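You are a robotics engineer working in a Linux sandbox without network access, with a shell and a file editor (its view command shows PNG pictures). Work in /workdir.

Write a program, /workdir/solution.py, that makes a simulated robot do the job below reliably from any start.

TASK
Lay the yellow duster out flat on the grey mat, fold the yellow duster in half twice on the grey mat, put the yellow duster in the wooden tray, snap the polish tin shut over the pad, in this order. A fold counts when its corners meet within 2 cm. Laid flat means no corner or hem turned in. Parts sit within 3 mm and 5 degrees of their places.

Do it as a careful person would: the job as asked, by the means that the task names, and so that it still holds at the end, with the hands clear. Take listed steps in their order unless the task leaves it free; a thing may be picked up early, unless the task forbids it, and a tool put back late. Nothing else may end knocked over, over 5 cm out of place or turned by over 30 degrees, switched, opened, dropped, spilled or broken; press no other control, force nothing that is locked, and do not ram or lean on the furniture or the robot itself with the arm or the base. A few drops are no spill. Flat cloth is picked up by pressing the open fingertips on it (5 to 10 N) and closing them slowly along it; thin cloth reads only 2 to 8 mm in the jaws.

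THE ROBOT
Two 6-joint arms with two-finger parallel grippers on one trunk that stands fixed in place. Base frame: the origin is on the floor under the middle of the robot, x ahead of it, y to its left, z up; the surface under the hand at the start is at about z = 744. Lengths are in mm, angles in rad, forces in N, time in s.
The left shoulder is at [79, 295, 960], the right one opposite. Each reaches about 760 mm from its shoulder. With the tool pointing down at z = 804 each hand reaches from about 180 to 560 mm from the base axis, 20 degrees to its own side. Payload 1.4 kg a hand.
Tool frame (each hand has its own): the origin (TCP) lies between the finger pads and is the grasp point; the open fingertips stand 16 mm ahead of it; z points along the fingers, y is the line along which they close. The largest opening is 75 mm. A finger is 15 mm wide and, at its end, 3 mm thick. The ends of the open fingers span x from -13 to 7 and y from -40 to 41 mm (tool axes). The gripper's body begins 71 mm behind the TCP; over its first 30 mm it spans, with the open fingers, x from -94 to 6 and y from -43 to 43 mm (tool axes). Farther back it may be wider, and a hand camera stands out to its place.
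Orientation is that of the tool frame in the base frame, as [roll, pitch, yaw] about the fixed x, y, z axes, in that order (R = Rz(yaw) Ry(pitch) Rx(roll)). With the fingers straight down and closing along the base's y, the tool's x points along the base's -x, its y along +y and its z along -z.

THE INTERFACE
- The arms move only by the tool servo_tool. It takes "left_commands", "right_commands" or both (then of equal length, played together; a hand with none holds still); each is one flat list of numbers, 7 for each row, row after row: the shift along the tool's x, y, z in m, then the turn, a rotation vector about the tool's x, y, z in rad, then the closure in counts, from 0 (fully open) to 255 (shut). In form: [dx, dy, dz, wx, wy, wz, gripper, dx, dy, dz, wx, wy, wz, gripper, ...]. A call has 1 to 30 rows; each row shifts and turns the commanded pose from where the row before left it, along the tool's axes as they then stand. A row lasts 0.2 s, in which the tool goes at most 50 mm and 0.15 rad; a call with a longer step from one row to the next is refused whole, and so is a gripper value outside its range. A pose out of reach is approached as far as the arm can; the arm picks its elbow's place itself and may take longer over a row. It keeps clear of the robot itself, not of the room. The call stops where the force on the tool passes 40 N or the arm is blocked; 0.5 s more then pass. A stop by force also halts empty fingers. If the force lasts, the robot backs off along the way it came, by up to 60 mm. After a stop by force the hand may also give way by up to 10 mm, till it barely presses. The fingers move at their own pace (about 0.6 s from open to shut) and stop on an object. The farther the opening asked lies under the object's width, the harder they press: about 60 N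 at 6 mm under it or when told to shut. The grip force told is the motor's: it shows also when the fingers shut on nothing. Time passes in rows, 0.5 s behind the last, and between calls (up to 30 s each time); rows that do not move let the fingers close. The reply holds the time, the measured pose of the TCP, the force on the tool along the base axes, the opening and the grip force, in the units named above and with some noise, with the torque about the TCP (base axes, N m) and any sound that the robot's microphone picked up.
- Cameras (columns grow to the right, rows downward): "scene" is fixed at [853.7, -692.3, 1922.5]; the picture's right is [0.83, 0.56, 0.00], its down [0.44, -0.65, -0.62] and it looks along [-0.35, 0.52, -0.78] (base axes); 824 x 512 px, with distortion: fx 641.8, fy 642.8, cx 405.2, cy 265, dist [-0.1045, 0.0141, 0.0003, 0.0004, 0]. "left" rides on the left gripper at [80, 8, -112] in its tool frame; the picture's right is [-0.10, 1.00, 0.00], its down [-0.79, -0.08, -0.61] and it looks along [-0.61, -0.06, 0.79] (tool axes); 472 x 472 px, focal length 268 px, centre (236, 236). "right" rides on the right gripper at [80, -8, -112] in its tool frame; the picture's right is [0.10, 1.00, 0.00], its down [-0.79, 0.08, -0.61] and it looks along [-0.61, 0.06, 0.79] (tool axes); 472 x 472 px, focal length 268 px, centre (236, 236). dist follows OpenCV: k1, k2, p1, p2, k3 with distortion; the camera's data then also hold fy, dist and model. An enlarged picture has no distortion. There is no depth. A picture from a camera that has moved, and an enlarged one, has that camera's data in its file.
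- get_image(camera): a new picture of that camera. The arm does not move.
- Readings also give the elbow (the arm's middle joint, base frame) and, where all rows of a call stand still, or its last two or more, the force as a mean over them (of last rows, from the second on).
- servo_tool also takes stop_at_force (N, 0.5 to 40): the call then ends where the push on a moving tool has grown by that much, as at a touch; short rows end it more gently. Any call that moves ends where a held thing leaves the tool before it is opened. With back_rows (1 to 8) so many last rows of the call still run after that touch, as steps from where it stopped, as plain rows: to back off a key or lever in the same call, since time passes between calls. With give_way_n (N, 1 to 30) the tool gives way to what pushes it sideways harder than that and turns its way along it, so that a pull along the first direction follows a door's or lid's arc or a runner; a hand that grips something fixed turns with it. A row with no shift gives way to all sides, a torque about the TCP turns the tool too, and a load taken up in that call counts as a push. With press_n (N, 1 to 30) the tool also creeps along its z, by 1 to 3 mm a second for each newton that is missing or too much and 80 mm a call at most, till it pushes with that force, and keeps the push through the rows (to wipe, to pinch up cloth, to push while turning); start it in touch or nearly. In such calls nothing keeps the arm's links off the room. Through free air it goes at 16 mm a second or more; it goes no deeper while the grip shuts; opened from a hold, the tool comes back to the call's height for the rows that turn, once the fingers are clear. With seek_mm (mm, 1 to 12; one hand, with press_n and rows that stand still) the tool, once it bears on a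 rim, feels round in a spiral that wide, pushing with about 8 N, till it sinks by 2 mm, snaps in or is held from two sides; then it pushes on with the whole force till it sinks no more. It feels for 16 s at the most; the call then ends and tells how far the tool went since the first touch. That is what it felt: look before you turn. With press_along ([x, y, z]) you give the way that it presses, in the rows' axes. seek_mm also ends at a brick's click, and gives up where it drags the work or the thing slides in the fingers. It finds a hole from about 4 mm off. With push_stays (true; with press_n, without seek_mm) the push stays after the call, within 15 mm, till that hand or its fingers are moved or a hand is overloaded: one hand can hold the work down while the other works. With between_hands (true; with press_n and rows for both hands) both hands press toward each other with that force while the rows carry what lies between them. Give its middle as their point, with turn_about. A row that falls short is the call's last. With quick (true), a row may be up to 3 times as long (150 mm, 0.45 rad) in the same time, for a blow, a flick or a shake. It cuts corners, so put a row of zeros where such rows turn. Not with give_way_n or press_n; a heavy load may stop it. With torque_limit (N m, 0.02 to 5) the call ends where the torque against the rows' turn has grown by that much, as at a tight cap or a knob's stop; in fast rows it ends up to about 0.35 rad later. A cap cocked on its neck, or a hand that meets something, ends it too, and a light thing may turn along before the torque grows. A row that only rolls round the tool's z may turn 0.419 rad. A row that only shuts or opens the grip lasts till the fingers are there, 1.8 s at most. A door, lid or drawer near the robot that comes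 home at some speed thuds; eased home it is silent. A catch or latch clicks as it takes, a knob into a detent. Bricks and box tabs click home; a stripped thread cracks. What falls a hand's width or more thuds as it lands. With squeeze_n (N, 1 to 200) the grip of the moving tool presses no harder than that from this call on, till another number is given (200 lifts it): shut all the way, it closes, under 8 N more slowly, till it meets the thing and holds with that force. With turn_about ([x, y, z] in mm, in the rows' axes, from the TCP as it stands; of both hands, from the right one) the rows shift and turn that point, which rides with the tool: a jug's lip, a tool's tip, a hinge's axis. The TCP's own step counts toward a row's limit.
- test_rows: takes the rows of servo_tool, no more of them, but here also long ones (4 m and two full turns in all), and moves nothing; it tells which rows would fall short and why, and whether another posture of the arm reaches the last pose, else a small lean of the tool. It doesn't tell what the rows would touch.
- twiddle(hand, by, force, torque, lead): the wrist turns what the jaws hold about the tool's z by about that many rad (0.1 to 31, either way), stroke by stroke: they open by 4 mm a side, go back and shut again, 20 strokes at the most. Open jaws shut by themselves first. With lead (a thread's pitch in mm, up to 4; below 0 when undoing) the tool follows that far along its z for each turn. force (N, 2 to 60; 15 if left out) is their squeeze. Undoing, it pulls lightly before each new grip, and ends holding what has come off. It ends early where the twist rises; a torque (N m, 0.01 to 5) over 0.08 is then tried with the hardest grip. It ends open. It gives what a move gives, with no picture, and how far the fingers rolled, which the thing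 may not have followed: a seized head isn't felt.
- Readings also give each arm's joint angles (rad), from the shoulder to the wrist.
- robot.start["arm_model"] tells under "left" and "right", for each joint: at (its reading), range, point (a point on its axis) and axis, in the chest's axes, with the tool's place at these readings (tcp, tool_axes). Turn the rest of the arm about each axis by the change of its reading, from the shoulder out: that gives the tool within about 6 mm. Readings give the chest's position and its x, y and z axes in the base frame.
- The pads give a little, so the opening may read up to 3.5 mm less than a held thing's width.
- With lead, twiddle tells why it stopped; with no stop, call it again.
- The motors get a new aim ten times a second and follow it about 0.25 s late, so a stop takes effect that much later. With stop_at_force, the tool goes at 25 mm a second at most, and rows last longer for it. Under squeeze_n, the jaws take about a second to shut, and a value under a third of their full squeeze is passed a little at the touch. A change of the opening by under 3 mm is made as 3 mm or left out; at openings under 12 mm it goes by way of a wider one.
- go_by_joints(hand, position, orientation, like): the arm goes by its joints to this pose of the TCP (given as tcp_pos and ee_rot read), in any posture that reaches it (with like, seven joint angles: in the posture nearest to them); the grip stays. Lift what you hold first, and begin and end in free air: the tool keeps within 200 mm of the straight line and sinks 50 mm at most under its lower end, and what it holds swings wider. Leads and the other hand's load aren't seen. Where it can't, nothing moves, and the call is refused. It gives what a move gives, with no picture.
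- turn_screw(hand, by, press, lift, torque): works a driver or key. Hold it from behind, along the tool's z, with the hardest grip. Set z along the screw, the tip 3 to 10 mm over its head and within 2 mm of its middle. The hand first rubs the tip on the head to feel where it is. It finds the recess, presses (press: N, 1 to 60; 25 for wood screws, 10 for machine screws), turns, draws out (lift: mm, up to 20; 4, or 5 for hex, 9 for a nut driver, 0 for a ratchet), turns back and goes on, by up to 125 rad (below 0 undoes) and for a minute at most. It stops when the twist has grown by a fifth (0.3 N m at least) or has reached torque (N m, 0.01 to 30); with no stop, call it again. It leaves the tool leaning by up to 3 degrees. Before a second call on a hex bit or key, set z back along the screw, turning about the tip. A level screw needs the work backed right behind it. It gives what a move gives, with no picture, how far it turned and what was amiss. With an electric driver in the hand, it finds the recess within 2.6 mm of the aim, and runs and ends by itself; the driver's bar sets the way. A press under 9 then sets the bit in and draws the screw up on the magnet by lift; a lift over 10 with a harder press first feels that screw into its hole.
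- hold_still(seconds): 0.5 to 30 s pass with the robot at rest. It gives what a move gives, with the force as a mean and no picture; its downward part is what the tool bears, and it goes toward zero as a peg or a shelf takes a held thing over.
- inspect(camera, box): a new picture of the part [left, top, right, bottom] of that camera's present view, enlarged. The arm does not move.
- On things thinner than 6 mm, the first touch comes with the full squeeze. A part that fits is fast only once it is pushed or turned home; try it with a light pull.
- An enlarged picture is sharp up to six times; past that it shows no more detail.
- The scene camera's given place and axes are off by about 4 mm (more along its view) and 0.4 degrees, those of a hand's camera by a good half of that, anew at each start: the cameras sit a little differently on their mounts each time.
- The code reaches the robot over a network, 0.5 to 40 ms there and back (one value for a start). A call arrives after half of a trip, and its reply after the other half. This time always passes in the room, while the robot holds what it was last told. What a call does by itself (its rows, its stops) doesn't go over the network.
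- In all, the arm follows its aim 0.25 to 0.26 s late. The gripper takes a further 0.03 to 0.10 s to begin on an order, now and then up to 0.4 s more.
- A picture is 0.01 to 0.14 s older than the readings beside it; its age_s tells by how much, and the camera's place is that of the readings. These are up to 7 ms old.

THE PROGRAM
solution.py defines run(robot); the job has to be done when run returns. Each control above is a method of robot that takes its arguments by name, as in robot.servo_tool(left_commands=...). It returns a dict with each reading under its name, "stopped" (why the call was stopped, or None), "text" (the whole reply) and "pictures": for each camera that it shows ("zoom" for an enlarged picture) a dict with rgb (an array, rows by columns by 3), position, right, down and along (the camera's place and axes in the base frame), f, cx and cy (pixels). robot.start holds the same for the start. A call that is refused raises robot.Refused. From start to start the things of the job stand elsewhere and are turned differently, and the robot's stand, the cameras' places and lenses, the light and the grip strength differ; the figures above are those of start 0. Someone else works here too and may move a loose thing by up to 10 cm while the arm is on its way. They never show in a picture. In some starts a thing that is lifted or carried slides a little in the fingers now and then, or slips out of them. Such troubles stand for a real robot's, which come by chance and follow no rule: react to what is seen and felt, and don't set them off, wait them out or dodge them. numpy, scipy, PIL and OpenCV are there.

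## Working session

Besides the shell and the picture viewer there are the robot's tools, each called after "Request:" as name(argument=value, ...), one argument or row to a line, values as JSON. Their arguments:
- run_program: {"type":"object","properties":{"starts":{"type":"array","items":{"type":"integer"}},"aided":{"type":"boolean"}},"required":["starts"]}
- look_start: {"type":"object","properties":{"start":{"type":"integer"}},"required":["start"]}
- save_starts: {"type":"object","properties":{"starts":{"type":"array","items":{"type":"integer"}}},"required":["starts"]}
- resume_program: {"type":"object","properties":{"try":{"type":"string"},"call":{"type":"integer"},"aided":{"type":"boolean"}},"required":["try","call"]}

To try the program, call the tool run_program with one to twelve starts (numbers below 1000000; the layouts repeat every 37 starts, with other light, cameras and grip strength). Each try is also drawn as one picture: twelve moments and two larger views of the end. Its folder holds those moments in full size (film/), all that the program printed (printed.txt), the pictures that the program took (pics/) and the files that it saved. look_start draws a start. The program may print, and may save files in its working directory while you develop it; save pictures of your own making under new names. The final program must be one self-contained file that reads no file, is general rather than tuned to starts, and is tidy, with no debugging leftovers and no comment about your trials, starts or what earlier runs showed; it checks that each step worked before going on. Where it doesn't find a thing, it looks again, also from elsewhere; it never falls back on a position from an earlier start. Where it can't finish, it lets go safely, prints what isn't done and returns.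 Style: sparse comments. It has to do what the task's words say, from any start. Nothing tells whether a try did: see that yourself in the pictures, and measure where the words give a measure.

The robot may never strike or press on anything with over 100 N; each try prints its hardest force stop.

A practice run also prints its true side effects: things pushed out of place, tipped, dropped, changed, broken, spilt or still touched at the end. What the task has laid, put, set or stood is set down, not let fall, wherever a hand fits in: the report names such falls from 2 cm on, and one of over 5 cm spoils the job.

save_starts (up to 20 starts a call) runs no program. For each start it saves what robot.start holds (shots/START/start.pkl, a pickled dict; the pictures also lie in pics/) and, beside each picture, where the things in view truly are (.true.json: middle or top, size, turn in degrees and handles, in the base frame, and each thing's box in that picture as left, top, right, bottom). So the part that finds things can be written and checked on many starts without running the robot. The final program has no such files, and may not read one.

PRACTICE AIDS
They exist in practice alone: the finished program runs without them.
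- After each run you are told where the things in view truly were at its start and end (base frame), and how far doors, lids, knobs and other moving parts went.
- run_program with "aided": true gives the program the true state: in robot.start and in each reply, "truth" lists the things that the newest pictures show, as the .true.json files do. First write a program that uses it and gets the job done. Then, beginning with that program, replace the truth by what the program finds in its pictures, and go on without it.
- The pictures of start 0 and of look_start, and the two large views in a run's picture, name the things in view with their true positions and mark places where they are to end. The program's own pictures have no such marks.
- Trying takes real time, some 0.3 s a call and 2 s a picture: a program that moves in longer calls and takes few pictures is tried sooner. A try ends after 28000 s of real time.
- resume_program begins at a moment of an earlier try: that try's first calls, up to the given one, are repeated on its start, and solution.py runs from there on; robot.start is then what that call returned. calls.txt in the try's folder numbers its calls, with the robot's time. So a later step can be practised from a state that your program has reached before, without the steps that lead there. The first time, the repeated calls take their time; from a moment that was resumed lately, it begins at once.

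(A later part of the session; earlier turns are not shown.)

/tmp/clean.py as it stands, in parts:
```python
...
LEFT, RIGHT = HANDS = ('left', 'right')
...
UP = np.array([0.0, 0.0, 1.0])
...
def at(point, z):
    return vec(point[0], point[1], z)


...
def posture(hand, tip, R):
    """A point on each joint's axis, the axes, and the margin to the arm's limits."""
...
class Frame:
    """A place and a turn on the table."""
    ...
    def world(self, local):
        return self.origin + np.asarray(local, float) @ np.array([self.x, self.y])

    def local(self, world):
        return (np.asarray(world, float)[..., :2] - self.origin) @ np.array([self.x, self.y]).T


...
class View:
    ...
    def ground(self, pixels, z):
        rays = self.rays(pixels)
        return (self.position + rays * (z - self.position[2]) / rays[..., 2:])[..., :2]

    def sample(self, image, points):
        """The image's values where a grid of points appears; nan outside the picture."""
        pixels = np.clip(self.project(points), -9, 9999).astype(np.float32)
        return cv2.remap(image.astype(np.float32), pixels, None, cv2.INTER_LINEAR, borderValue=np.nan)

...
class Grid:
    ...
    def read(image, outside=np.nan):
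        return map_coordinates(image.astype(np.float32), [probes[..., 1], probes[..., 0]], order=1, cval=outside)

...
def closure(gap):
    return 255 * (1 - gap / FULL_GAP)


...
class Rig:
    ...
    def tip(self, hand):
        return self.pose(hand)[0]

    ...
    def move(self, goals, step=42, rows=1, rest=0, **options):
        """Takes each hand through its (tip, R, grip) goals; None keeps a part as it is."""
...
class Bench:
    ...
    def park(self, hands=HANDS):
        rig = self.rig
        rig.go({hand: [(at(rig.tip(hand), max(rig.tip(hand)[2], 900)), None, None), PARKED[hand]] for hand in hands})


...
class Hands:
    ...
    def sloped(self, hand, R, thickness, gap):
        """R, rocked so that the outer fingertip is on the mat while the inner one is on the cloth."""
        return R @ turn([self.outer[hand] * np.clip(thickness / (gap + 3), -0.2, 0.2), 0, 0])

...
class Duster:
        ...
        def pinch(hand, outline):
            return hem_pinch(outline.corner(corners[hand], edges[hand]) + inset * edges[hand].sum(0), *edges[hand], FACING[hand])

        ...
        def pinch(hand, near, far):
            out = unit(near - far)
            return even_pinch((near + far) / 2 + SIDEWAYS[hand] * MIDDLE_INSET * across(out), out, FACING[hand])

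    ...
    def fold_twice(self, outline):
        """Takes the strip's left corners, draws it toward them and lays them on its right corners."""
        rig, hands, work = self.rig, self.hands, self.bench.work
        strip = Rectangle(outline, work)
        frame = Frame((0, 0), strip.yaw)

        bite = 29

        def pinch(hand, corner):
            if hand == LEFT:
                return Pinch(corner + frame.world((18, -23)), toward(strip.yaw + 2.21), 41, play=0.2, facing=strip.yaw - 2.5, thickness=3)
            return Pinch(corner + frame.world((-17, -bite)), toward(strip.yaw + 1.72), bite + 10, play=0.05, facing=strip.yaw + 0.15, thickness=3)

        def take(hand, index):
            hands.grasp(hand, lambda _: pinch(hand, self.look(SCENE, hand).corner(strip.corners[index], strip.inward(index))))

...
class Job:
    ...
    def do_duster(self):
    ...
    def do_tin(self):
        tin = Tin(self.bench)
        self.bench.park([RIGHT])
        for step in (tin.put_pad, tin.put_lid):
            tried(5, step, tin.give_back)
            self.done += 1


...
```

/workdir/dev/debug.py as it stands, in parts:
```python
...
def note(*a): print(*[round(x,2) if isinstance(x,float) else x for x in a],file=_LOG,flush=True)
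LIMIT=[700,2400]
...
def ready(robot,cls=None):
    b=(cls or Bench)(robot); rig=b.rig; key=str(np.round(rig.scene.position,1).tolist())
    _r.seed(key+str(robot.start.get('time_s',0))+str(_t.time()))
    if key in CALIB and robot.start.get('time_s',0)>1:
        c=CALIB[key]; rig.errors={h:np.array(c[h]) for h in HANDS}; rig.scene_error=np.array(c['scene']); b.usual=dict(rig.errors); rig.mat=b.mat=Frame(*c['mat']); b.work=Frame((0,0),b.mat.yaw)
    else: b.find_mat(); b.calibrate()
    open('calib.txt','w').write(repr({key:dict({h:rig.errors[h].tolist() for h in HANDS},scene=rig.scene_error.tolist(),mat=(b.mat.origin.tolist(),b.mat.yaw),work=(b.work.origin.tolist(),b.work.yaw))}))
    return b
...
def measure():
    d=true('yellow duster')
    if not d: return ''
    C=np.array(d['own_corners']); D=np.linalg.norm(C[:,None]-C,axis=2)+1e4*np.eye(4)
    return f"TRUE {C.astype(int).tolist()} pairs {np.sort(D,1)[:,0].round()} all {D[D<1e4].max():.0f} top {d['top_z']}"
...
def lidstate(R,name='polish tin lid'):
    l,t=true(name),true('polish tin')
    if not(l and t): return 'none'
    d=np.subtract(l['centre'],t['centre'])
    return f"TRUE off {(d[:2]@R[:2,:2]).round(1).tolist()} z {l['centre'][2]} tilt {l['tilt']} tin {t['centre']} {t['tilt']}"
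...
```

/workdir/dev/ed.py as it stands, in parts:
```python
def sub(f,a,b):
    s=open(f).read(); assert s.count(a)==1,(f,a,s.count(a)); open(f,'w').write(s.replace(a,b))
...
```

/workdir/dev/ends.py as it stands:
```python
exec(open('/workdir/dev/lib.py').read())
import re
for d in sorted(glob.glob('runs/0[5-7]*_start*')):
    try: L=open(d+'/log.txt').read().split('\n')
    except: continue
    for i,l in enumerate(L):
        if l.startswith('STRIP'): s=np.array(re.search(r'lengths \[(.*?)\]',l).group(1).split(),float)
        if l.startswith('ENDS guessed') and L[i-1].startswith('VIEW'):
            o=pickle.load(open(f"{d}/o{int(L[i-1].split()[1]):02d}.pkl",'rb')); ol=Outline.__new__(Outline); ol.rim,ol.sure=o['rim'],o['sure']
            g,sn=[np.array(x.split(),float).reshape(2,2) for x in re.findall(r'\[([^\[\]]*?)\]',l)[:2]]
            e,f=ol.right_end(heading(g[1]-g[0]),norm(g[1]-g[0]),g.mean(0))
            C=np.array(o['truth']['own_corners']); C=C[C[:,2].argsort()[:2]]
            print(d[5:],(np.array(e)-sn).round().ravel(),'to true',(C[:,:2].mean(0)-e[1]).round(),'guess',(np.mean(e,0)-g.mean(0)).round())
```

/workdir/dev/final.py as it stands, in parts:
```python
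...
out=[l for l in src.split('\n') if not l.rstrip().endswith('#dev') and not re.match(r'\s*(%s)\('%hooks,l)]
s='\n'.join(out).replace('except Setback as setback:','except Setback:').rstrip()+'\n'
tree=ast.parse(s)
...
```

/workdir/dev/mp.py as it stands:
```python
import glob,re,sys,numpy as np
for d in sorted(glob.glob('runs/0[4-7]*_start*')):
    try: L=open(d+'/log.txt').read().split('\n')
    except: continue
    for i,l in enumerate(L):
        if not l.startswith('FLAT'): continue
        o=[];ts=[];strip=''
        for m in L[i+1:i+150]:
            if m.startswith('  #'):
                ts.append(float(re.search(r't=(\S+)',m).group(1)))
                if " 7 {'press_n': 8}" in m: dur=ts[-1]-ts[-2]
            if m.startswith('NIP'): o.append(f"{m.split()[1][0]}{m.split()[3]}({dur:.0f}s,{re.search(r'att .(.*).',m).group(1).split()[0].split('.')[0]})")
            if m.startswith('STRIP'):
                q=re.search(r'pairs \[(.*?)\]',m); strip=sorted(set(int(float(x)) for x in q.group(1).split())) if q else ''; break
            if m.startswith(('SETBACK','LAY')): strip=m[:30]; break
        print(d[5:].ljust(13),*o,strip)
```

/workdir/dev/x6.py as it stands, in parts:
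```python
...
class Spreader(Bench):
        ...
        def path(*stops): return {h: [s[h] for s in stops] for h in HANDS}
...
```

```bash
cd /workdir; sed -n 130,145p src/00_geometry.py; sed -n 34,48p src/10_camera.py; grep -n "\.ground(" dev/lib.py dev/sm.py dev/so.py dev/mp.py dev/tv.py; timeout 200 python3 dev/ends.py 2>&1 | tail -50
```

```text
    return points, axes, margin


def balls(hand, tip, R):
    """Centres and radii of balls that hold the hand and the forearm."""
    _, _, elbow, knuckle, wrist, _ = posture(hand, tip, R)[0]
    parts = np.array([(-5, 0, -35, 32), (-44, 0, -120, 68), (65, 0, -130, 42), (-44, 0, -180, 52)], float)
    arm = [knuckle + share * (elbow - knuckle) for share in (0, 0.25, 0.5, 0.75, 1)]
    return np.vstack([tip + parts[:, :3] @ R.T, arm]), np.r_[parts[:, 3], [52] * len(arm)]


def clearance(poses):
    """The room between the two arms."""
    (left, left_radii), (right, right_radii) = (balls(hand, *poses[hand][:2]) for hand in HANDS)
    return (np.linalg.norm(left[:, None] - right, axis=2) - left_radii[:, None] - right_radii).min()

        seen = flat = (np.asarray(pixels, float) - self.centre) / self.focal
        for _ in range(4):
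            flat = seen / self.stretch(flat)
        return flat @ self.axes[:2] + self.axes[2]

    def ground(self, pixels, z):
        rays = self.rays(pixels)
        return (self.position + rays * (z - self.position[2]) / rays[..., 2:])[..., :2]

    def sample(self, image, points):
        """The image's values where a grid of points appears; nan outside the picture."""
        pixels = np.clip(self.project(points), -9, 9999).astype(np.float32)
        return cv2.remap(image.astype(np.float32), pixels, None, cv2.INTER_LINEAR, borderValue=np.nan)

    def hide(self, points, margin):
050_start0 [ 0. -1.  0.  0.] to true [-6.  5.] guess [  9. -11.]
050_start10 [ 2. -1.  2.  1.] to true [-1.  0.] guess [ 11. -21.]
050_start19 [ 1. -1.  0.  1.] to true [-6. 11.] guess [  6. -24.]
050_start2 [ 4. -3.  3.  4.] to true [-7.  1.] guess [ 20. -19.]
050_start22 [-1.  2. -2. -1.] to true [-99. 123.] guess [-15. -35.]
050_start29 [ -2. -41.  -0.  -0.] to true [-90. 107.] guess [  6. -40.]
050_start4 [ 2. -2.  3.  4.] to true [-9. -3.] guess [ 31. -12.]
050_start5 [ 1. -1.  1.  2.] to true [-4. -2.] guess [ 14. -25.]
050_start9 [  3. -25.   2.   2.] to true [-5.  1.] guess [ 22. -19.]
051_start0 [ 3. -3.  3.  3.] to true [-8.  7.] guess [12. -2.]
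051_start1 [  8. -20.  51.  13.] to true [1. 7.] guess [50. -6.]
051_start16 [ 3. -3.  2.  4.] to true [-2. -1.] guess [ 32. -12.]
051_start2 [ 3. -2.  3.  3.] to true [-4.  4.] guess [28.  6.]
051_start29 [ 3. -3.  2.  2.] to true [ 3. -4.] guess [34.  1.]
051_start4 [ 4. -3.  3.  5.] to true [-10.  -3.] guess [38. -2.]
051_start5 [ 4. -3. 47. 11.] to true [-5. -5.] guess [44. 10.]
051_start9 [ 55. -11.  59.   6.] to true [-9.  6.] guess [57. -4.]
052_start14 [ 1. -1.  1.  1.] to true [-9.  5.] guess [40.  3.]
052_start15 [-0.  0.  0. -0.] to true [-7.  4.] guess [32. -4.]
052_start17 [ 0. -0.  0.  0.] to true [-9.  1.] guess [ 8. -4.]
052_start20 [-0. -0. -0. -0.] to true [-1.  3.] guess [23.  6.]
052_start21 [ 0. -0. -0.  0.] to true [-13.  -5.] guess [36. -1.]
052_start24 [-1.  1. -1. -1.] to true [-7.  5.] guess [31. -2.]
052_start25 [-0.  0. -0. -0.] to true [-3.  7.] guess [9. 2.]
052_start26 [ 1. -1.  1.  1.] to true [-6.  4.] guess [ 29. -11.]
052_start6 [ 1.  1. -0. -0.] to true [-8.  6.] guess [30.  3.]
075_start30 [-1.  1. -1. -1.] to true [2. 7.] guess [-5. -8.]
075_start32 [ 1. -1.  1.  1.] to true [1. 4.] guess [35.  0.]
075_start36 [ 1. -1.  1.  1.] to true [-8.  1.] guess [35.  2.]
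075_start41 [-1.  0. -0. -1.] to true [-1. -1.] guess [28. -3.]
075_start43 [ 0. -0.  0.  0.] to true [-3.  7.] guess [ 8. -2.]
075_start47 [ 1. -0.  0.  0.] to true [-4. -4.] guess [26. -4.]
075_start53 [ 0. -0.  0.  0.] to true [-5. -5.] guess [27.  6.]
075_start56 [ 0. -0.  0.  0.] to true [-6.  1.] guess [-1. -6.]
075_start66 [ 2. -2.  1.  2.] to true [-3.  2.] guess [25. -3.]
078_start78 [-1.  0. -0. -1.] to true [1. 4.] guess [29.  4.]
078_start83 [172.  12. 169.  12.] to true [ 5. -8.] guess [23. 18.]
078_start90 [ 0. -0.  0.  0.] to true [-11.   3.] guess [40. 10.]
```

```bash
cd /workdir; cat > /tmp/e5.py <<'E'
import sys; sys.path.insert(0,'dev')
from ed import *
sub(G,"_, _, elbow, knuckle, wrist, _ = posture(hand, tip, R)[0]","elbow, knuckle = posture(hand, tip, R)[0][2:4]")
sub(C,'''    def ground(self, pixels, z):
        rays = self.rays(pixels)
        return (self.position + rays * (z - self.position[2]) / rays[..., 2:])[..., :2]

''','')
sub('dev/final.py',""".replace('except Setback as setback:','except Setback:')""",'')
E
python3 /tmp/e5.py; python3 dev/final.py /tmp/clean.py; awk 'length>130{print FILENAME": "FNR": "$0}' /tmp/clean.py
cat > dev/x9.py <<'E'
def main(robot):
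    LIMIT[:]=[2200,1650]
    j=Job.__new__(Job); j.bench=ready(robot); j.done=0
    try: j.do_duster()
    except (Setback,DeadEnd) as e: note('GAVE UP',e); j.bench.park()
    note('DUSTER DONE',measure())
    j.do_tin(); j.bench.park(); note('TIN',lidstate(np.eye(3)))
E
cat src/20_rig.py; grep -n "rays" src/*.py
```

```text
undefined set()
unused ['rays']
unused attrs set()
1997 lines; long [1013, 1533, 1534, 1540, 1568, 1571, 1622, 1666]
/tmp/clean.py: 1013:             self.rig.move({hand: (tip + height * UP, self.sloped(hand, R, pinch.thickness, pinch.gap), closure(pinch.gap))}, step=30)
/tmp/clean.py: 1533:                 return Pinch(corner + frame.world((18, -23)), toward(strip.yaw + 2.21), 41, play=0.2, facing=strip.yaw - 2.5, thickness=3)
/tmp/clean.py: 1534:             return Pinch(corner + frame.world((-17, -bite)), toward(strip.yaw + 1.72), bite + 10, play=0.05, facing=strip.yaw + 0.15, thickness=3)
/tmp/clean.py: 1540:             return {hand: from_attitude(vec(*work.world((x, y)), work.yaw + azimuth)) for hand, (x, y, azimuth) in zip(HANDS, attitudes)}
/tmp/clean.py: 1568:         rig.move({LEFT: [(rig.tip(LEFT) - at(10 * frame.y, -2), None, closure(22)), (rig.tip(LEFT) - at(30 * frame.y, -8), None, None)]}, rows=3)
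/tmp/clean.py: 1571:         rig.move({RIGHT: [(rig.tip(RIGHT) + 3 * UP, None, closure(16)), (rig.tip(RIGHT) - at(40 * frame.y, -5), None, None)]}, rows=3)
/tmp/clean.py: 1622:         rig.go({RIGHT: [(rig.tip(RIGHT) + 40 * UP, None, None), (start + 55 * UP, R, closure(4)), (start + 16 * UP, R, None)]}, step=30)
/tmp/clean.py: 1666:         return Frame(tray.world(-np.sign(tray.local(views[-1].position)) * np.maximum(excess, 0) / 2 * (len(views) < 2)), tray.yaw)
# ---------------------------------------------------------------- the robot

def box(xs, ys, zs):
    return np.array(list(itertools.product(xs, ys, zs)), float)


def closure(gap):
    return 255 * (1 - gap / FULL_GAP)


SHUT, OPEN = 255.0, 0.0
TRUNK_PLATE = box((-30, 175), (-410, 410), (805, 860))
HAND_BODY = box((-100, 10), (-66, 66), (-62, -200))
PALM = box((-94, 6), (-43, 43), (-71,))
HAND_CAMERA = box((0, 105), (-32, 32), (-92, -150))
FINGER = np.vstack([box((-14, 8), (-1, 5), (18,)), box((-50, 8), (-1, 28), (-62,))])
EYE = vec(80, 0, -112)
WALLS = vec(450, 664)


class Rig:
    """The robot, with its readings corrected by what the cameras showed."""

    def __init__(self, robot):
        self.robot, self.state = robot, robot.start
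        self.errors = {hand: np.zeros(15) for hand in HANDS}
        self.scene_error, self.mat, self.jolts = np.zeros(6), None, 0
        self.scene = View(robot.start['pictures'].get(SCENE) or self.picture(SCENE))
        self.grip = {hand: SHUT if self.state[hand + '_grasp_force'] > 5 else closure(self.gap(hand))
                     for hand in HANDS}

    def gap(self, hand):
        return float(np.clip(self.state[hand + '_finger_gap'], 0, FULL_GAP))

    def force(self, hand):
        return np.array(self.state[hand + '_contact_force'], float)

    def torque(self, hand):
        return np.array(self.state[hand + '_torque'], float)

    def reading(self, hand):
        R = Rotation.from_euler('xyz', self.state[hand + '_ee_rot']).as_matrix()
        return self.state[hand + '_tcp_pos'] + R @ TIP, R

    def pose(self, hand):
        tip, R = with_offsets(hand, *self.reading(hand), self.errors[hand][:6])
        return tip + self.errors[hand][6:9], R

    def tip(self, hand):
        return self.pose(hand)[0]

    def as_read(self, hand, tip, R):
        return with_offsets(hand, tip - self.errors[hand][6:9], R, -self.errors[hand][:6])

    def reaches(self, hand, tip, R, margin=0.05):
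        parts = tip + (np.vstack([EYE, PALM]) - TIP) @ R.T
        if ((parts[:, 0] < [208] + [186] * len(PALM)) & (parts[:, 2] < 895)).any() or posture(hand, tip, R)[2] < 0:
            return False
        return posture(hand, *self.as_read(hand, tip, R))[2] > margin

    def fits(self, hand, tip, R, margin=0.05, leeway=0):
        """Whether the arm reaches the pose and keeps off the walls behind the table and at its left."""
        parts = tip + (np.vstack([HAND_BODY, HAND_CAMERA]) - TIP) @ R.T
        farthest = np.vstack([self.mat.local(parts), self.mat.local(posture(hand, tip, R)[0][3]) + 62])
        return (farthest < WALLS + leeway).all() and self.reaches(hand, tip, R, margin)

    def leaned(self, hand, tip, R, margin=0.05):
        """R, leaned away from the shoulder as far as it takes to reach the tip."""
        axis = at(-across(toward(bearing(hand, tip))), 0)
        for angle in np.arange(0, 1.7, 0.025):
            if self.reaches(hand, tip, turn(axis * angle) @ R, margin):
                return turn(axis * angle) @ R
        return R

    def course(self, goals, step, rows, pace):
        """For each hand the (tip, R, grip) that lead through its goals in short steps."""
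        paths = {hand: [(*self.pose(hand), self.grip[hand])] for hand in goals}
        for stage in range(max(map(len, goals.values()))):
            legs, count = {}, rows
            for hand, path in paths.items():
                goal = goals[hand][stage] if stage < len(goals[hand]) else (None, None, None)
                tip, R, grip = (old if new is None else new for old, new in zip(path[-1], goal))
                moves = goal[0] is not None or goal[1] is not None
                start = attitude(hand, *path[-1][:2])
                spin = attitude(hand, tip, self.leaned(hand, tip, R) if moves else R) - start
                legs[hand] = (path[-1][0], start, path[-1][2], tip - path[-1][0], spin, grip - path[-1][2], moves)
                count = max(count, int(np.ceil(max(norm(tip - path[-1][0]) / step, norm(spin) / 0.13) / pace)))
            for hand, (tip, start, grip, shift, spin, squeeze, moves) in legs.items():
                for share in np.arange(1, count + 1) / count:
                    there, turned = tip + shift * share, from_attitude(start + spin * share)
                    paths[hand].append((there, self.leaned(hand, there, turned, 0.02) if moves else turned,
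                                        grip + squeeze * share))
        return paths

    def move(self, goals, step=42, rows=1, rest=0, **options):
        """Takes each hand through its (tip, R, grip) goals; None keeps a part as it is."""
        goals = {hand: goal if isinstance(goal, list) else [goal] for hand, goal in goals.items()}
        pace = 3 if options.get('quick') else 1
        paths = self.course(goals, step, rows, pace)
        for hand, path in paths.items():
            if min(posture(hand, tip, R)[2] for tip, R, _ in path) < -0.2:
                raise Setback(f'the way is out of the {hand} arm\'s reach')
        read = [[(*self.as_read(hand, tip, R), grip) for tip, R, grip in path] for hand, path in paths.items()]
        commands = []
        for before, after in itertools.pairwise(zip(*read)):
            legs = [(R0, tip1 - R1 @ TIP - tip0 + R0 @ TIP, turn_between(R0, R1), np.clip(grip, 0, 255))
                    for (tip0, R0, _), (tip1, R1, grip) in zip(before, after)]
            size = max(max(norm(shift) / 49, norm(spin) / 0.148) for _, shift, spin, _ in legs)
            parts = max(1, int(np.ceil(size / pace)))
            for part in range(parts):
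                commands.append([[*(shift @ R @ turn(spin * part / parts) / parts / 1000), *(spin / parts), grip]
                                 for R, shift, spin, grip in legs])
        commands += [[[0] * 6 + row[6:] for row in commands[-1]]] * rest
        for first in range(0, len(commands), 30):
            batch = np.round(commands[first:first + 30], 6)
            self.state = self.robot.servo_tool(
                **{hand + '_commands': batch[:, i].ravel().tolist() for i, hand in enumerate(goals)}, **options)
            self.grip.update(zip(goals, batch[-1, :, 6]))
            if self.state['stopped']:
                break
        return self.state['stopped']

    def go(self, goals, **options):
        """A move through free air; it has to arrive."""
        goals = {hand: goal if isinstance(goal, list) else [goal] for hand, goal in goals.items()}
        ends = {hand: goal[-1][0] for hand, goal in goals.items() if goal[-1][0] is not None}
        for _ in range(3):
            stopped = self.move(goals, **options)
            if not stopped and all(norm(self.tip(hand) - end) < 30 for hand, end in ends.items()):
                return
            shut = [hand for hand in goals if self.grip[hand] > 250]
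            if 'left the tool' in (stopped or '') and any(self.gap(hand) < 1 for hand in shut):
                raise Setback('something slipped out of the fingers')
            if 'passed its limit' in (stopped or ''):
                self.jolts += 1
                break
            goals = {hand: self.remaining(hand, goal) for hand, goal in goals.items()}
        raise Setback('the arm was stopped on its way')

    def remaining(self, hand, goal):
        placed = [i for i, (tip, _, _) in enumerate(goal) if tip is not None]
        return goal[min(placed, key=lambda i: norm(goal[i][0] - self.tip(hand)), default=0):]

    def settle(self, goals, within=1.5):
        for _ in range(3):
            if all(norm(self.tip(hand) - goal[0]) < within for hand, goal in goals.items()):
                break
            self.move(goals)

    def picture(self, camera, window=None):
        if window is None:
            return self.robot.get_image(camera=camera)['pictures'][camera]
        return self.robot.inspect(camera=camera, box=[int(v) for v in window])['pictures']['zoom']

    def corrected(self, view, hand, reading, errors):
        tip, R = with_offsets(hand, *reading, errors[:6])
        view = view.moved(turn(reading[1] @ errors[9:12]), view.position, reading[1] @ errors[12:])
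        return view.moved(R @ reading[1].T, reading[0], tip + errors[6:9] - reading[0])

    def look(self, camera, window=None):
        view = View(self.picture(camera, window))
        if camera == SCENE:
            view = view.moved(turn(self.scene_error[:3]), view.position, self.scene_error[3:])
        else:
            view = self.corrected(view, camera, self.reading(camera), self.errors[camera])
        return self.masked(view, camera)

    def masked(self, view, camera):
        """Marks where the robot itself stands in the picture."""
        scale = view.focal[0] / 268
        view.hide(TRUNK_PLATE, 4 * scale)
        for hand in HANDS:
            tip, R = self.pose(hand)
            parts = [(FINGER + [0, self.gap(hand) / 2, 0]) * [1, side, 1] for side in (-1, 1)] + [HAND_BODY]
            for part in parts + [HAND_CAMERA] * (hand != camera):
                view.hide(tip + (part - TIP) @ R.T, scale * (7 if hand == camera else 2))
            if hand != camera:
                cube = box(*[(-50, 50)] * 3)
                for ends in itertools.pairwise(posture(hand, tip, R)[0][:5]):
                    view.hide(np.vstack([end + cube for end in ends]), 1)
        return view

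    def zoom_on(self, points): #dev
        return self.look(SCENE, self.window(self.scene, points)) #dev
 #dev
    def window(self, view, points):
        """The part of the view that holds these points."""
        pixels, size = view.project(points), view.rgb.shape[1::-1]
        low, high = np.clip(pixels.min(0), 0, np.subtract(size, 60)), np.clip(pixels.max(0), 60, size)
        return [*low, *np.maximum(high, low + 60)]

    def viewpoint(self, hand, target, height, azimuth):
        """A pose from which the hand's camera, about this high above the target, sees it clear of the fingers."""
        options = itertools.product(np.arange(-0.2, 0.9, 0.05), (0.25, 0.15, 0.05), (1, 0.9, 0.8, 0.7))
        for tilt, ahead, scale in sorted(options, key=lambda o: abs(o[0] + 0.1) - 2 * o[1] - 2 * o[2]):
            R, sight = tool(azimuth, tilt), tool(azimuth, tilt + ahead)[:, 2]
            tip = target + sight * scale * height / sight[2] - R @ (EYE - TIP)
            if self.fits(hand, tip, R, 0.08):
                return tip, R
        raise Setback('the arm cannot look there')


src/10_camera.py:33:    def rays(self, pixels):
```

```bash
cd /workdir; cat > /tmp/e6.py <<'E'
import sys; sys.path.insert(0,'dev')
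from ed import *
sub(H,'''            self.rig.move({hand: (tip + height * UP, self.sloped(hand, R, pinch.thickness, pinch.gap), closure(pinch.gap))}, step=30)
''','''            goal = tip + height * UP, self.sloped(hand, R, pinch.thickness, pinch.gap), closure(pinch.gap)
            self.rig.move({hand: goal}, step=30)
''')
sub(D,'''41, play=0.2, facing=strip.yaw - 2.5, thickness=3)''','''41,
                             play=0.2, facing=strip.yaw - 2.5, thickness=3)''')
sub(D,'''bite + 10, play=0.05, facing=strip.yaw + 0.15, thickness=3)''','''bite + 10,
                         play=0.05, facing=strip.yaw + 0.15, thickness=3)''')
sub(D,'''work.yaw + azimuth)) for hand, (x, y, azimuth) in zip(HANDS, attitudes)}''','''work.yaw + azimuth))
                    for hand, (x, y, azimuth) in zip(HANDS, attitudes)}''')
sub(D,'''None, closure(22)), (rig.tip(LEFT) - at(30''','''None, closure(22)),
                         (rig.tip(LEFT) - at(30''')
sub(D,'''None, closure(16)), (rig.tip(RIGHT) - at(40''','''None, closure(16)),
                          (rig.tip(RIGHT) - at(40''')
sub(D,'''R, closure(4)), (start + 16 * UP''','''R, closure(4)),
                        (start + 16 * UP''')
sub(D,'''        return Frame(tray.world(-np.sign(tray.local(views[-1].position)) * np.maximum(excess, 0) / 2 * (len(views) < 2)), tray.yaw)
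''','''        shift = -np.sign(tray.local(views[-1].position)) * np.maximum(excess, 0) / 2
        return Frame(tray.world(shift), tray.yaw) if len(views) < 2 else tray
''')
sub(D,'''        frame = Frame((0, 0), strip.yaw)

        bite = 29
''','''        frame, bite = Frame((0, 0), strip.yaw), 29
''')
s=open(C).read(); i=s.index('    def rays('); j=s.index('    def sample('); open(C,'w').write(s[:i]+s[j:])
E
python3 /tmp/e6.py; python3 dev/final.py /tmp/clean.py; sed -n 1,45p src/10_camera.py; sh dev/build.sh dev/x9.py
```

```text
undefined set()
unused []
unused attrs set()
1997 lines; long []
# ---------------------------------------------------------------- pictures

class View:
    """A picture with its camera."""

    def __init__(self, picture):
        self.rgb = picture['rgb']
        self.position = np.array(picture['position'], float)
        self.axes = np.array([picture['right'], picture['down'], picture['along']], float)
        self.focal = vec(picture['f'], picture.get('fy', picture['f']))
        self.centre = vec(picture['cx'], picture['cy']) - 0.5
        self.dist = list(picture.get('dist', (0, 0)))[:2]
        self.hidden = np.zeros(self.rgb.shape[:2], bool)
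        logs = np.log(cv2.GaussianBlur(self.rgb.astype(np.float32), (0, 0), 0.8) + 4)
        self.red, self.blue, self.light = logs[..., 0] - logs[..., 1], logs[..., 2] - logs[..., 1], logs[..., 1]

    def moved(self, rotation, pivot, shift):
        other = object.__new__(View)
        other.__dict__.update(self.__dict__)
        other.position = pivot + rotation @ (self.position - pivot) + shift
        other.axes = self.axes @ rotation.T
        return other

    def stretch(self, flat):
        r2 = np.minimum((flat ** 2).sum(-1, keepdims=True), 2)
        return 1 + self.dist[0] * r2 + self.dist[1] * r2 ** 2

    def project(self, points):
        local = (np.asarray(points, float) - self.position) @ self.axes.T
        flat = local[..., :2] / np.maximum(local[..., 2:], 1)
        return flat * self.stretch(flat) * self.focal + self.centre

    def sample(self, image, points):
        """The image's values where a grid of points appears; nan outside the picture."""
        pixels = np.clip(self.project(points), -9, 9999).astype(np.float32)
        return cv2.remap(image.astype(np.float32), pixels, None, cv2.INTER_LINEAR, borderValue=np.nan)

    def hide(self, points, margin):
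        """Marks the convex body with these corners as standing in the way."""
        depth = (points - self.position) @ self.axes[2] - 10
        front, back = points[depth > 0], points[depth <= 0]
        if len(front):
            share = depth[depth > 0][:, None] / (depth[depth > 0][:, None] - depth[depth <= 0])
            cut = front[:, None] + share[..., None] * (back - front[:, None])
            hull = cv2.convexHull(np.round(self.project(np.vstack([front, *cut]))).astype(np.int32))
```

Request:
run_program(
  starts=[111,112,113,114,116,120,121,127,130,135,138,146],
  aided=true,
)

```text
start 111: the program ran to its end; ended at 663 s after 536 calls; force stops 0; side effects: wax cloth is still touched; picture: runs/079_start111/film.png
truly, at the start (base frame, mm): yellow duster middle [376.0, 24.0, 762.0], its own corners [[350.0, 71.0, 746.0], [274.0, -15.0, 731.0], [392.0, 24.0, 775.0], [497.0, 88.0, 741.0]], 29% lying open; grey mat top [545.0, -175.0, 744.0], turned -90.0 degrees; wooden tray top [560.0, 220.0, 746.0], turned -90.0 degrees; polish tin middle [387.0, 241.0, 763.0], turned -81.0 degrees; round pad middle [351.0, 147.0, 748.0], turned 101.0 degrees; polish tin lid middle [346.0, 335.0, 746.0], turned -28.0 degrees; wooden tray middle [560.0, 220.0, 755.0], turned -90.0 degrees
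truly, at the end (base frame, mm): yellow duster middle [552.0, -143.0, 747.0], its own corners [[403.0, -329.0, 745.0], [635.0, -281.0, 746.0], [627.0, 41.0, 748.0], [411.0, 22.0, 745.0]], 76% lying open; grey mat top [545.0, -175.0, 744.0], turned -90.0 degrees; wooden tray top [560.0, 220.0, 746.0], turned -90.0 degrees; round pad middle [351.0, 147.0, 748.0], turned 101.0 degrees; wooden tray middle [560.0, 220.0, 755.0], turned -90.0 degrees; left chest side middle [545.0, -555.0, 813.0], turned -90.0 degrees; chest cover board middle [395.0, -615.0, 757.0], turned -90.0 degrees; board holder middle [570.0, -615.0, 751.0], turned -90.0 degrees
Setback: the second fold is not neat.
<run_path>.Watchdog

start 112: the program ran to its end; ended at 410 s after 367 calls; force stops 0; side effects: none; picture: runs/079_start112/film.png
truly, at the start (base frame, mm): yellow duster middle [459.0, -40.0, 766.0], its own corners [[419.0, -21.0, 749.0], [383.0, -115.0, 747.0], [460.0, -57.0, 791.0], [523.0, 47.0, 785.0]], 26% lying open; grey mat top [595.0, -225.0, 744.0], turned -90.0 degrees; wooden tray top [610.0, 170.0, 746.0], turned -90.0 degrees; polish tin middle [435.0, 135.0, 763.0], turned -71.0 degrees; round pad middle [362.0, 67.0, 748.0], turned -17.0 degrees; polish tin lid middle [422.0, 259.0, 746.0], turned -117.0 degrees; wooden tray middle [610.0, 170.0, 755.0], turned -90.0 degrees
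truly, at the end (base frame, mm): yellow duster middle [446.0, -148.0, 748.0], its own corners [[497.0, 34.0, 742.0], [551.0, -301.0, 745.0], [549.0, -321.0, 745.0], [473.0, 3.0, 749.0]], 49% lying open; grey mat top [595.0, -225.0, 744.0], turned -90.0 degrees; wooden tray top [610.0, 170.0, 746.0], turned -90.0 degrees; polish tin middle [434.0, 134.0, 763.0], turned -71.0 degrees; polish tin lid middle [434.0, 134.0, 781.0], turned -114.0 degrees; wooden tray middle [610.0, 170.0, 755.0], turned -90.0 degrees
Setback: the fingers do not catch both layers.

start 113: the program ran to its end; ended at 483 s after 388 calls; force stops 0; side effects: none; picture: runs/079_start113/film.png
truly, at the start (base frame, mm): yellow duster middle [457.0, -2.0, 767.0], its own corners [[429.0, 36.0, 748.0], [360.0, -41.0, 756.0], [452.0, -18.0, 803.0], [579.0, 76.0, 747.0]], 26% lying open; grey mat top [545.0, -125.0, 744.0], turned -90.0 degrees; wooden tray top [560.0, 270.0, 746.0], turned -90.0 degrees; polish tin middle [365.0, 301.0, 763.0], turned 14.0 degrees; round pad middle [383.0, 193.0, 748.0], turned -48.0 degrees; polish tin lid middle [382.0, 429.0, 746.0], turned 132.0 degrees; wooden tray middle [560.0, 270.0, 755.0], turned -90.0 degrees
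truly, at the end (base frame, mm): yellow duster middle [554.0, 271.0, 750.0], its own corners [[660.0, 201.0, 748.0], [652.0, 213.0, 759.0], [646.0, 206.0, 747.0], [647.0, 207.0, 749.0]], 26% lying open; grey mat top [545.0, -125.0, 744.0], turned -90.0 degrees; wooden tray top [560.0, 270.0, 746.0], turned -90.0 degrees; polish tin middle [359.0, 315.0, 763.0], turned 12.0 degrees; polish tin lid middle [359.0, 315.0, 781.0], turned 131.0 degrees; left chest side middle [545.0, -505.0, 813.0], turned -90.0 degrees; wooden tray middle [560.0, 270.0, 755.0], turned -90.0 degrees; chest cover board middle [395.0, -565.0, 757.0], turned -90.0 degrees; chest partition middle [545.0, -565.0, 796.0], turned -90.0 degrees; right chest side middle [545.0, -625.0, 813.0], turned -90.0 degrees
Setback: the lid is not in the fingers.

start 114: the program ran to its end; ended at 700 s after 583 calls; force stops 0; side effects: wax cloth is still touched; picture: runs/079_start114/film.png
truly, at the start (base frame, mm): yellow duster middle [429.0, -57.0, 765.0], its own corners [[398.0, -18.0, 746.0], [331.0, -108.0, 746.0], [433.0, -54.0, 776.0], [549.0, -18.0, 746.0]], 25% lying open; grey mat top [495.0, -175.0, 744.0], turned -90.0 degrees; wooden tray top [510.0, 220.0, 746.0], turned -90.0 degrees; polish tin middle [269.0, 237.0, 763.0], turned -148.0 degrees; round pad middle [338.0, 120.0, 748.0], turned 163.0 degrees; polish tin lid middle [333.0, 366.0, 746.0], turned 95.0 degrees; wooden tray middle [510.0, 220.0, 755.0], turned -90.0 degrees
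truly, at the end (base frame, mm): yellow duster middle [563.0, -210.0, 871.0], its own corners [[572.0, -34.0, 788.0], [591.0, -389.0, 790.0], [569.0, -383.0, 784.0], [526.0, -30.0, 812.0]], 11% lying open; grey mat top [495.0, -175.0, 744.0], turned -90.0 degrees; polish tin middle [269.0, 237.0, 763.0], turned -148.0 degrees; round pad middle [338.0, 120.0, 748.0], turned 163.0 degrees; polish tin lid middle [333.0, 366.0, 746.0], turned 95.0 degrees; left chest side middle [495.0, -555.0, 813.0], turned -90.0 degrees; chest backboard middle [576.0, -615.0, 789.0], turned -90.0 degrees; chest partition middle [495.0, -615.0, 796.0], turned -90.0 degrees; board holder middle [520.0, -615.0, 751.0], turned -90.0 degrees; wooden tray middle [510.0, 220.0, 755.0], turned -90.0 degrees; right chest side middle [495.0, -675.0, 813.0], turned -90.0 degrees; chest cover board middle [345.0, -615.0, 757.0], turned -90.0 degrees
Setback: the first fold is not neat.
Setback: the first fold is not neat.
<run_path>.Watchdog

start 116: the program ran to its end; ended at 349 s after 300 calls; force stops 0; side effects: none; picture: runs/079_start116/film.png
truly, at the start (base frame, mm): yellow duster middle [335.0, 16.0, 763.0], its own corners [[310.0, 67.0, 745.0], [240.0, -24.0, 745.0], [318.0, -130.0, 769.0], [449.0, 93.0, 749.0]], 32% lying open; grey mat top [495.0, -125.0, 744.0], turned -90.0 degrees; wooden tray top [510.0, 270.0, 746.0], turned -90.0 degrees; polish tin middle [334.0, 260.0, 763.0], turned -91.0 degrees; round pad middle [269.0, 171.0, 748.0], turned -172.0 degrees; polish tin lid middle [342.0, 363.0, 746.0], turned -3.0 degrees; wooden tray middle [510.0, 270.0, 755.0], turned -90.0 degrees
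truly, at the end (base frame, mm): yellow duster middle [508.0, 273.0, 750.0], its own corners [[602.0, 196.0, 757.0], [604.0, 195.0, 756.0], [600.0, 199.0, 749.0], [600.0, 200.0, 747.0]], 26% lying open; grey mat top [495.0, -125.0, 744.0], turned -90.0 degrees; wooden tray top [510.0, 270.0, 746.0], turned -90.0 degrees; polish tin middle [334.0, 262.0, 763.0], turned -91.0 degrees; polish tin lid middle [334.0, 262.0, 781.0], turned -3.0 degrees; left chest side middle [495.0, -505.0, 813.0], turned -90.0 degrees; wooden tray middle [510.0, 270.0, 755.0], turned -90.0 degrees; chest cover board middle [345.0, -565.0, 757.0], turned -90.0 degrees; chest partition middle [495.0, -565.0, 796.0], turned -90.0 degrees; right chest side middle [495.0, -625.0, 813.0], turned -90.0 degrees; board holder middle [520.0, -565.0, 751.0], turned -90.0 degrees; chest backboard middle [577.0, -565.0, 789.0], turned -90.0 degrees

start 120: the program ran to its end; ended at 674 s after 520 calls; force stops 0; side effects: wax cloth is still touched; picture: runs/079_start120/film.png
truly, at the start (base frame, mm): yellow duster middle [345.0, 156.0, 768.0], its own corners [[300.0, 179.0, 745.0], [281.0, 69.0, 748.0], [360.0, 161.0, 791.0], [415.0, 282.0, 756.0]], 23% lying open; grey mat top [495.0, -75.0, 744.0], turned -90.0 degrees; wooden tray top [510.0, 320.0, 746.0], turned -90.0 degrees; polish tin middle [328.0, 301.0, 763.0], turned -25.0 degrees; round pad middle [285.0, 220.0, 748.0], turned -46.0 degrees; polish tin lid middle [327.0, 412.0, 746.0], turned -157.0 degrees; wooden tray middle [510.0, 320.0, 755.0], turned -90.0 degrees
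truly, at the end (base frame, mm): yellow duster middle [530.0, -53.0, 749.0], its own corners [[606.0, 134.0, 746.0], [392.0, 97.0, 760.0], [382.0, -242.0, 751.0], [609.0, -200.0, 769.0]], 78% lying open; grey mat top [495.0, -75.0, 744.0], turned -90.0 degrees; wooden tray top [510.0, 320.0, 746.0], turned -90.0 degrees; polish tin middle [328.0, 301.0, 763.0], turned -25.0 degrees; round pad middle [285.0, 220.0, 748.0], turned -46.0 degrees; polish tin lid middle [327.0, 412.0, 746.0], turned -157.0 degrees; wooden tray middle [510.0, 320.0, 755.0], turned -90.0 degrees; left chest side middle [495.0, -455.0, 813.0], turned -90.0 degrees; chest backboard middle [576.0, -515.0, 789.0], turned -90.0 degrees; board holder middle [520.0, -515.0, 751.0], turned -90.0 degrees; chest partition middle [495.0, -515.0, 796.0], turned -90.0 degrees; right chest side middle [495.0, -575.0, 813.0], turned -90.0 degrees; chest cover board middle [345.0, -515.0, 757.0], turned -90.0 degrees
Setback: the arm was stopped on its way.
<run_path>.Watchdog

start 121: the program ran to its end; ended at 709 s after 566 calls; force stops 0; side effects: wax cloth is still touched; picture: runs/079_start121/film.png
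truly, at the start (base frame, mm): yellow duster middle [326.0, -26.0, 766.0], its own corners [[289.0, 23.0, 745.0], [215.0, -69.0, 748.0], [345.0, -32.0, 761.0], [451.0, 49.0, 750.0]], 28% lying open; grey mat top [445.0, -225.0, 744.0], turned -90.0 degrees; wooden tray top [460.0, 170.0, 746.0], turned -90.0 degrees; polish tin middle [265.0, 192.0, 763.0], turned 65.0 degrees; round pad middle [234.0, 77.0, 748.0], turned -95.0 degrees; polish tin lid middle [264.0, 343.0, 746.0], turned 173.0 degrees; wooden tray middle [460.0, 170.0, 755.0], turned -90.0 degrees
truly, at the end (base frame, mm): yellow duster middle [402.0, -202.0, 747.0], its own corners [[487.0, -29.0, 757.0], [487.0, -25.0, 745.0], [482.0, -382.0, 745.0], [481.0, -378.0, 753.0]], 49% lying open; grey mat top [445.0, -225.0, 744.0], turned -90.0 degrees; wooden tray top [460.0, 170.0, 746.0], turned -90.0 degrees; round pad middle [234.0, 77.0, 748.0], turned -95.0 degrees; polish tin lid middle [264.0, 343.0, 746.0], turned 173.0 degrees; wooden tray middle [460.0, 170.0, 755.0], turned -90.0 degrees
Setback: the corners do not meet.
<run_path>.Watchdog

start 127: the program ran to its end; ended at 378 s after 318 calls; force stops 0; side effects: none; picture: runs/079_start127/film.png
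truly, at the start (base frame, mm): yellow duster middle [509.0, -31.0, 765.0], its own corners [[468.0, 5.0, 748.0], [428.0, -91.0, 747.0], [493.0, -88.0, 755.0], [621.0, 87.0, 748.0]], 30% lying open; grey mat top [595.0, -125.0, 744.0], turned -90.0 degrees; wooden tray top [610.0, 270.0, 746.0], turned -90.0 degrees; polish tin middle [411.0, 404.0, 763.0], turned 100.0 degrees; round pad middle [409.0, 202.0, 748.0], turned 9.0 degrees; polish tin lid middle [410.0, 313.0, 746.0], turned 39.0 degrees; wooden tray middle [610.0, 270.0, 755.0], turned -90.0 degrees
truly, at the end (base frame, mm): yellow duster middle [616.0, 272.0, 750.0], its own corners [[710.0, 207.0, 752.0], [718.0, 207.0, 747.0], [718.0, 205.0, 749.0], [710.0, 195.0, 749.0]], 26% lying open; grey mat top [595.0, -125.0, 744.0], turned -90.0 degrees; wooden tray top [610.0, 270.0, 746.0], turned -90.0 degrees; polish tin middle [411.0, 403.0, 763.0], turned 100.0 degrees; polish tin lid middle [411.0, 403.0, 781.0], turned 39.0 degrees; chest cover board middle [445.0, -565.0, 757.0], turned -90.0 degrees; left chest side middle [595.0, -505.0, 813.0], turned -90.0 degrees; wooden tray middle [610.0, 270.0, 755.0], turned -90.0 degrees
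Setback: the pad is not in the fingers.

start 130: the program ran to its end; ended at 656 s after 533 calls; force stops 0; side effects: wax cloth is still touched; picture: runs/079_start130/film.png
truly, at the start (base frame, mm): yellow duster middle [484.0, 108.0, 765.0], its own corners [[455.0, 147.0, 750.0], [389.0, 40.0, 748.0], [508.0, 113.0, 778.0], [587.0, 199.0, 779.0]], 25% lying open; grey mat top [595.0, -75.0, 744.0], turned -90.0 degrees; wooden tray top [610.0, 320.0, 746.0], turned -90.0 degrees; polish tin middle [400.0, 286.0, 763.0], turned -21.0 degrees; round pad middle [408.0, 207.0, 748.0], turned -90.0 degrees; polish tin lid middle [428.0, 374.0, 746.0], turned -93.0 degrees; wooden tray middle [610.0, 320.0, 755.0], turned -90.0 degrees
truly, at the end (base frame, mm): yellow duster middle [528.0, -3.0, 746.0], its own corners [[361.0, -192.0, 744.0], [374.0, 158.0, 745.0], [691.0, 187.0, 748.0], [711.0, -170.0, 748.0]], 95% lying open; grey mat top [595.0, -75.0, 744.0], turned -90.0 degrees; wooden tray top [610.0, 320.0, 746.0], turned -90.0 degrees; polish tin middle [400.0, 286.0, 763.0], turned -21.0 degrees; round pad middle [408.0, 207.0, 748.0], turned -90.0 degrees; polish tin lid middle [428.0, 374.0, 746.0], turned -93.0 degrees; wooden tray middle [610.0, 320.0, 755.0], turned -90.0 degrees; chest cover board middle [445.0, -515.0, 757.0], turned -90.0 degrees; left chest side middle [595.0, -455.0, 813.0], turned -90.0 degrees; board holder middle [620.0, -515.0, 751.0], turned -90.0 degrees; chest backboard middle [677.0, -515.0, 789.0], turned -90.0 degrees
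Setback: the corners do not meet.
<run_path>.Watchdog

start 135: the program ran to its end; ended at 616 s after 490 calls; force stops 0; side effects: none; picture: runs/079_start135/film.png
truly, at the start (base frame, mm): yellow duster middle [396.0, 46.0, 768.0], its own corners [[365.0, 82.0, 745.0], [295.0, -5.0, 747.0], [381.0, 26.0, 794.0], [545.0, 107.0, 774.0]], 25% lying open; grey mat top [495.0, -175.0, 744.0], turned -90.0 degrees; wooden tray top [510.0, 220.0, 746.0], turned -90.0 degrees; polish tin middle [291.0, 237.0, 763.0], turned -133.0 degrees; round pad middle [296.0, 136.0, 748.0], turned 146.0 degrees; polish tin lid middle [387.0, 416.0, 746.0], turned -40.0 degrees; wooden tray middle [510.0, 220.0, 755.0], turned -90.0 degrees
truly, at the end (base frame, mm): yellow duster middle [507.0, 220.0, 750.0], its own corners [[600.0, 154.0, 748.0], [597.0, 129.0, 747.0], [596.0, 131.0, 749.0], [598.0, 156.0, 747.0]], 27% lying open; grey mat top [495.0, -175.0, 744.0], turned -90.0 degrees; wooden tray top [510.0, 220.0, 746.0], turned -90.0 degrees; polish tin middle [290.0, 238.0, 763.0], turned -133.0 degrees; polish tin lid middle [290.0, 238.0, 781.0], turned -41.0 degrees; wooden tray middle [510.0, 220.0, 755.0], turned -90.0 degrees; left chest side middle [495.0, -555.0, 813.0], turned -90.0 degrees; chest cover board middle [345.0, -615.0, 757.0], turned -90.0 degrees; chest partition middle [495.0, -615.0, 796.0], turned -90.0 degrees

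start 138: the program ran to its end; ended at 676 s after 571 calls; force stops 1, the hardest at 40 N; side effects: wax cloth is still touched; picture: runs/079_start138/film.png
truly, at the start (base frame, mm): yellow duster middle [491.0, -70.0, 765.0], its own corners [[443.0, -51.0, 746.0], [408.0, -148.0, 748.0], [528.0, -60.0, 760.0], [566.0, 27.0, 745.0]], 27% lying open; grey mat top [545.0, -225.0, 744.0], turned -90.0 degrees; wooden tray top [560.0, 170.0, 746.0], turned -90.0 degrees; polish tin middle [378.0, 215.0, 763.0], turned 150.0 degrees; round pad middle [345.0, 128.0, 748.0], turned -161.0 degrees; polish tin lid middle [431.0, 349.0, 746.0], turned 171.0 degrees; wooden tray middle [560.0, 170.0, 755.0], turned -90.0 degrees
truly, at the end (base frame, mm): yellow duster middle [448.0, -79.0, 748.0], its own corners [[534.0, -145.0, 754.0], [543.0, -150.0, 745.0], [542.0, -150.0, 751.0], [536.0, -151.0, 753.0]], 25% lying open; grey mat top [545.0, -225.0, 744.0], turned -90.0 degrees; wooden tray top [560.0, 170.0, 746.0], turned -90.0 degrees; round pad middle [345.0, 128.0, 748.0], turned -161.0 degrees; wooden tray middle [560.0, 170.0, 755.0], turned -90.0 degrees
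Setback: something slipped out of the fingers.
Setback: something slipped out of the fingers.
<run_path>.Watchdog

start 146: the program ran to its end; ended at 678 s after 540 calls; force stops 0; side effects: wax cloth is still touched; picture: runs/079_start146/film.png
truly, at the start (base frame, mm): yellow duster middle [512.0, -47.0, 767.0], its own corners [[479.0, -2.0, 745.0], [406.0, -87.0, 749.0], [560.0, -45.0, 784.0], [619.0, 17.0, 746.0]], 23% lying open; grey mat top [595.0, -225.0, 744.0], turned -90.0 degrees; wooden tray top [610.0, 170.0, 746.0], turned -90.0 degrees; polish tin middle [403.0, 157.0, 763.0], turned 84.0 degrees; round pad middle [416.0, 68.0, 748.0], turned 43.0 degrees; polish tin lid middle [439.0, 306.0, 746.0], turned 75.0 degrees; wooden tray middle [610.0, 170.0, 755.0], turned -90.0 degrees
truly, at the end (base frame, mm): yellow duster middle [471.0, -110.0, 756.0], its own corners [[571.0, -161.0, 745.0], [573.0, -155.0, 746.0], [571.0, -165.0, 746.0], [566.0, -176.0, 746.0]], 20% lying open; grey mat top [595.0, -225.0, 744.0], turned -90.0 degrees; wooden tray top [610.0, 170.0, 746.0], turned -90.0 degrees; polish tin middle [403.0, 157.0, 763.0], turned 84.0 degrees; round pad middle [416.0, 68.0, 748.0], turned 43.0 degrees; wooden tray middle [610.0, 170.0, 755.0], turned -90.0 degrees
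Setback: the way is out of the left arm's reach.
<run_path>.Watchdog
```

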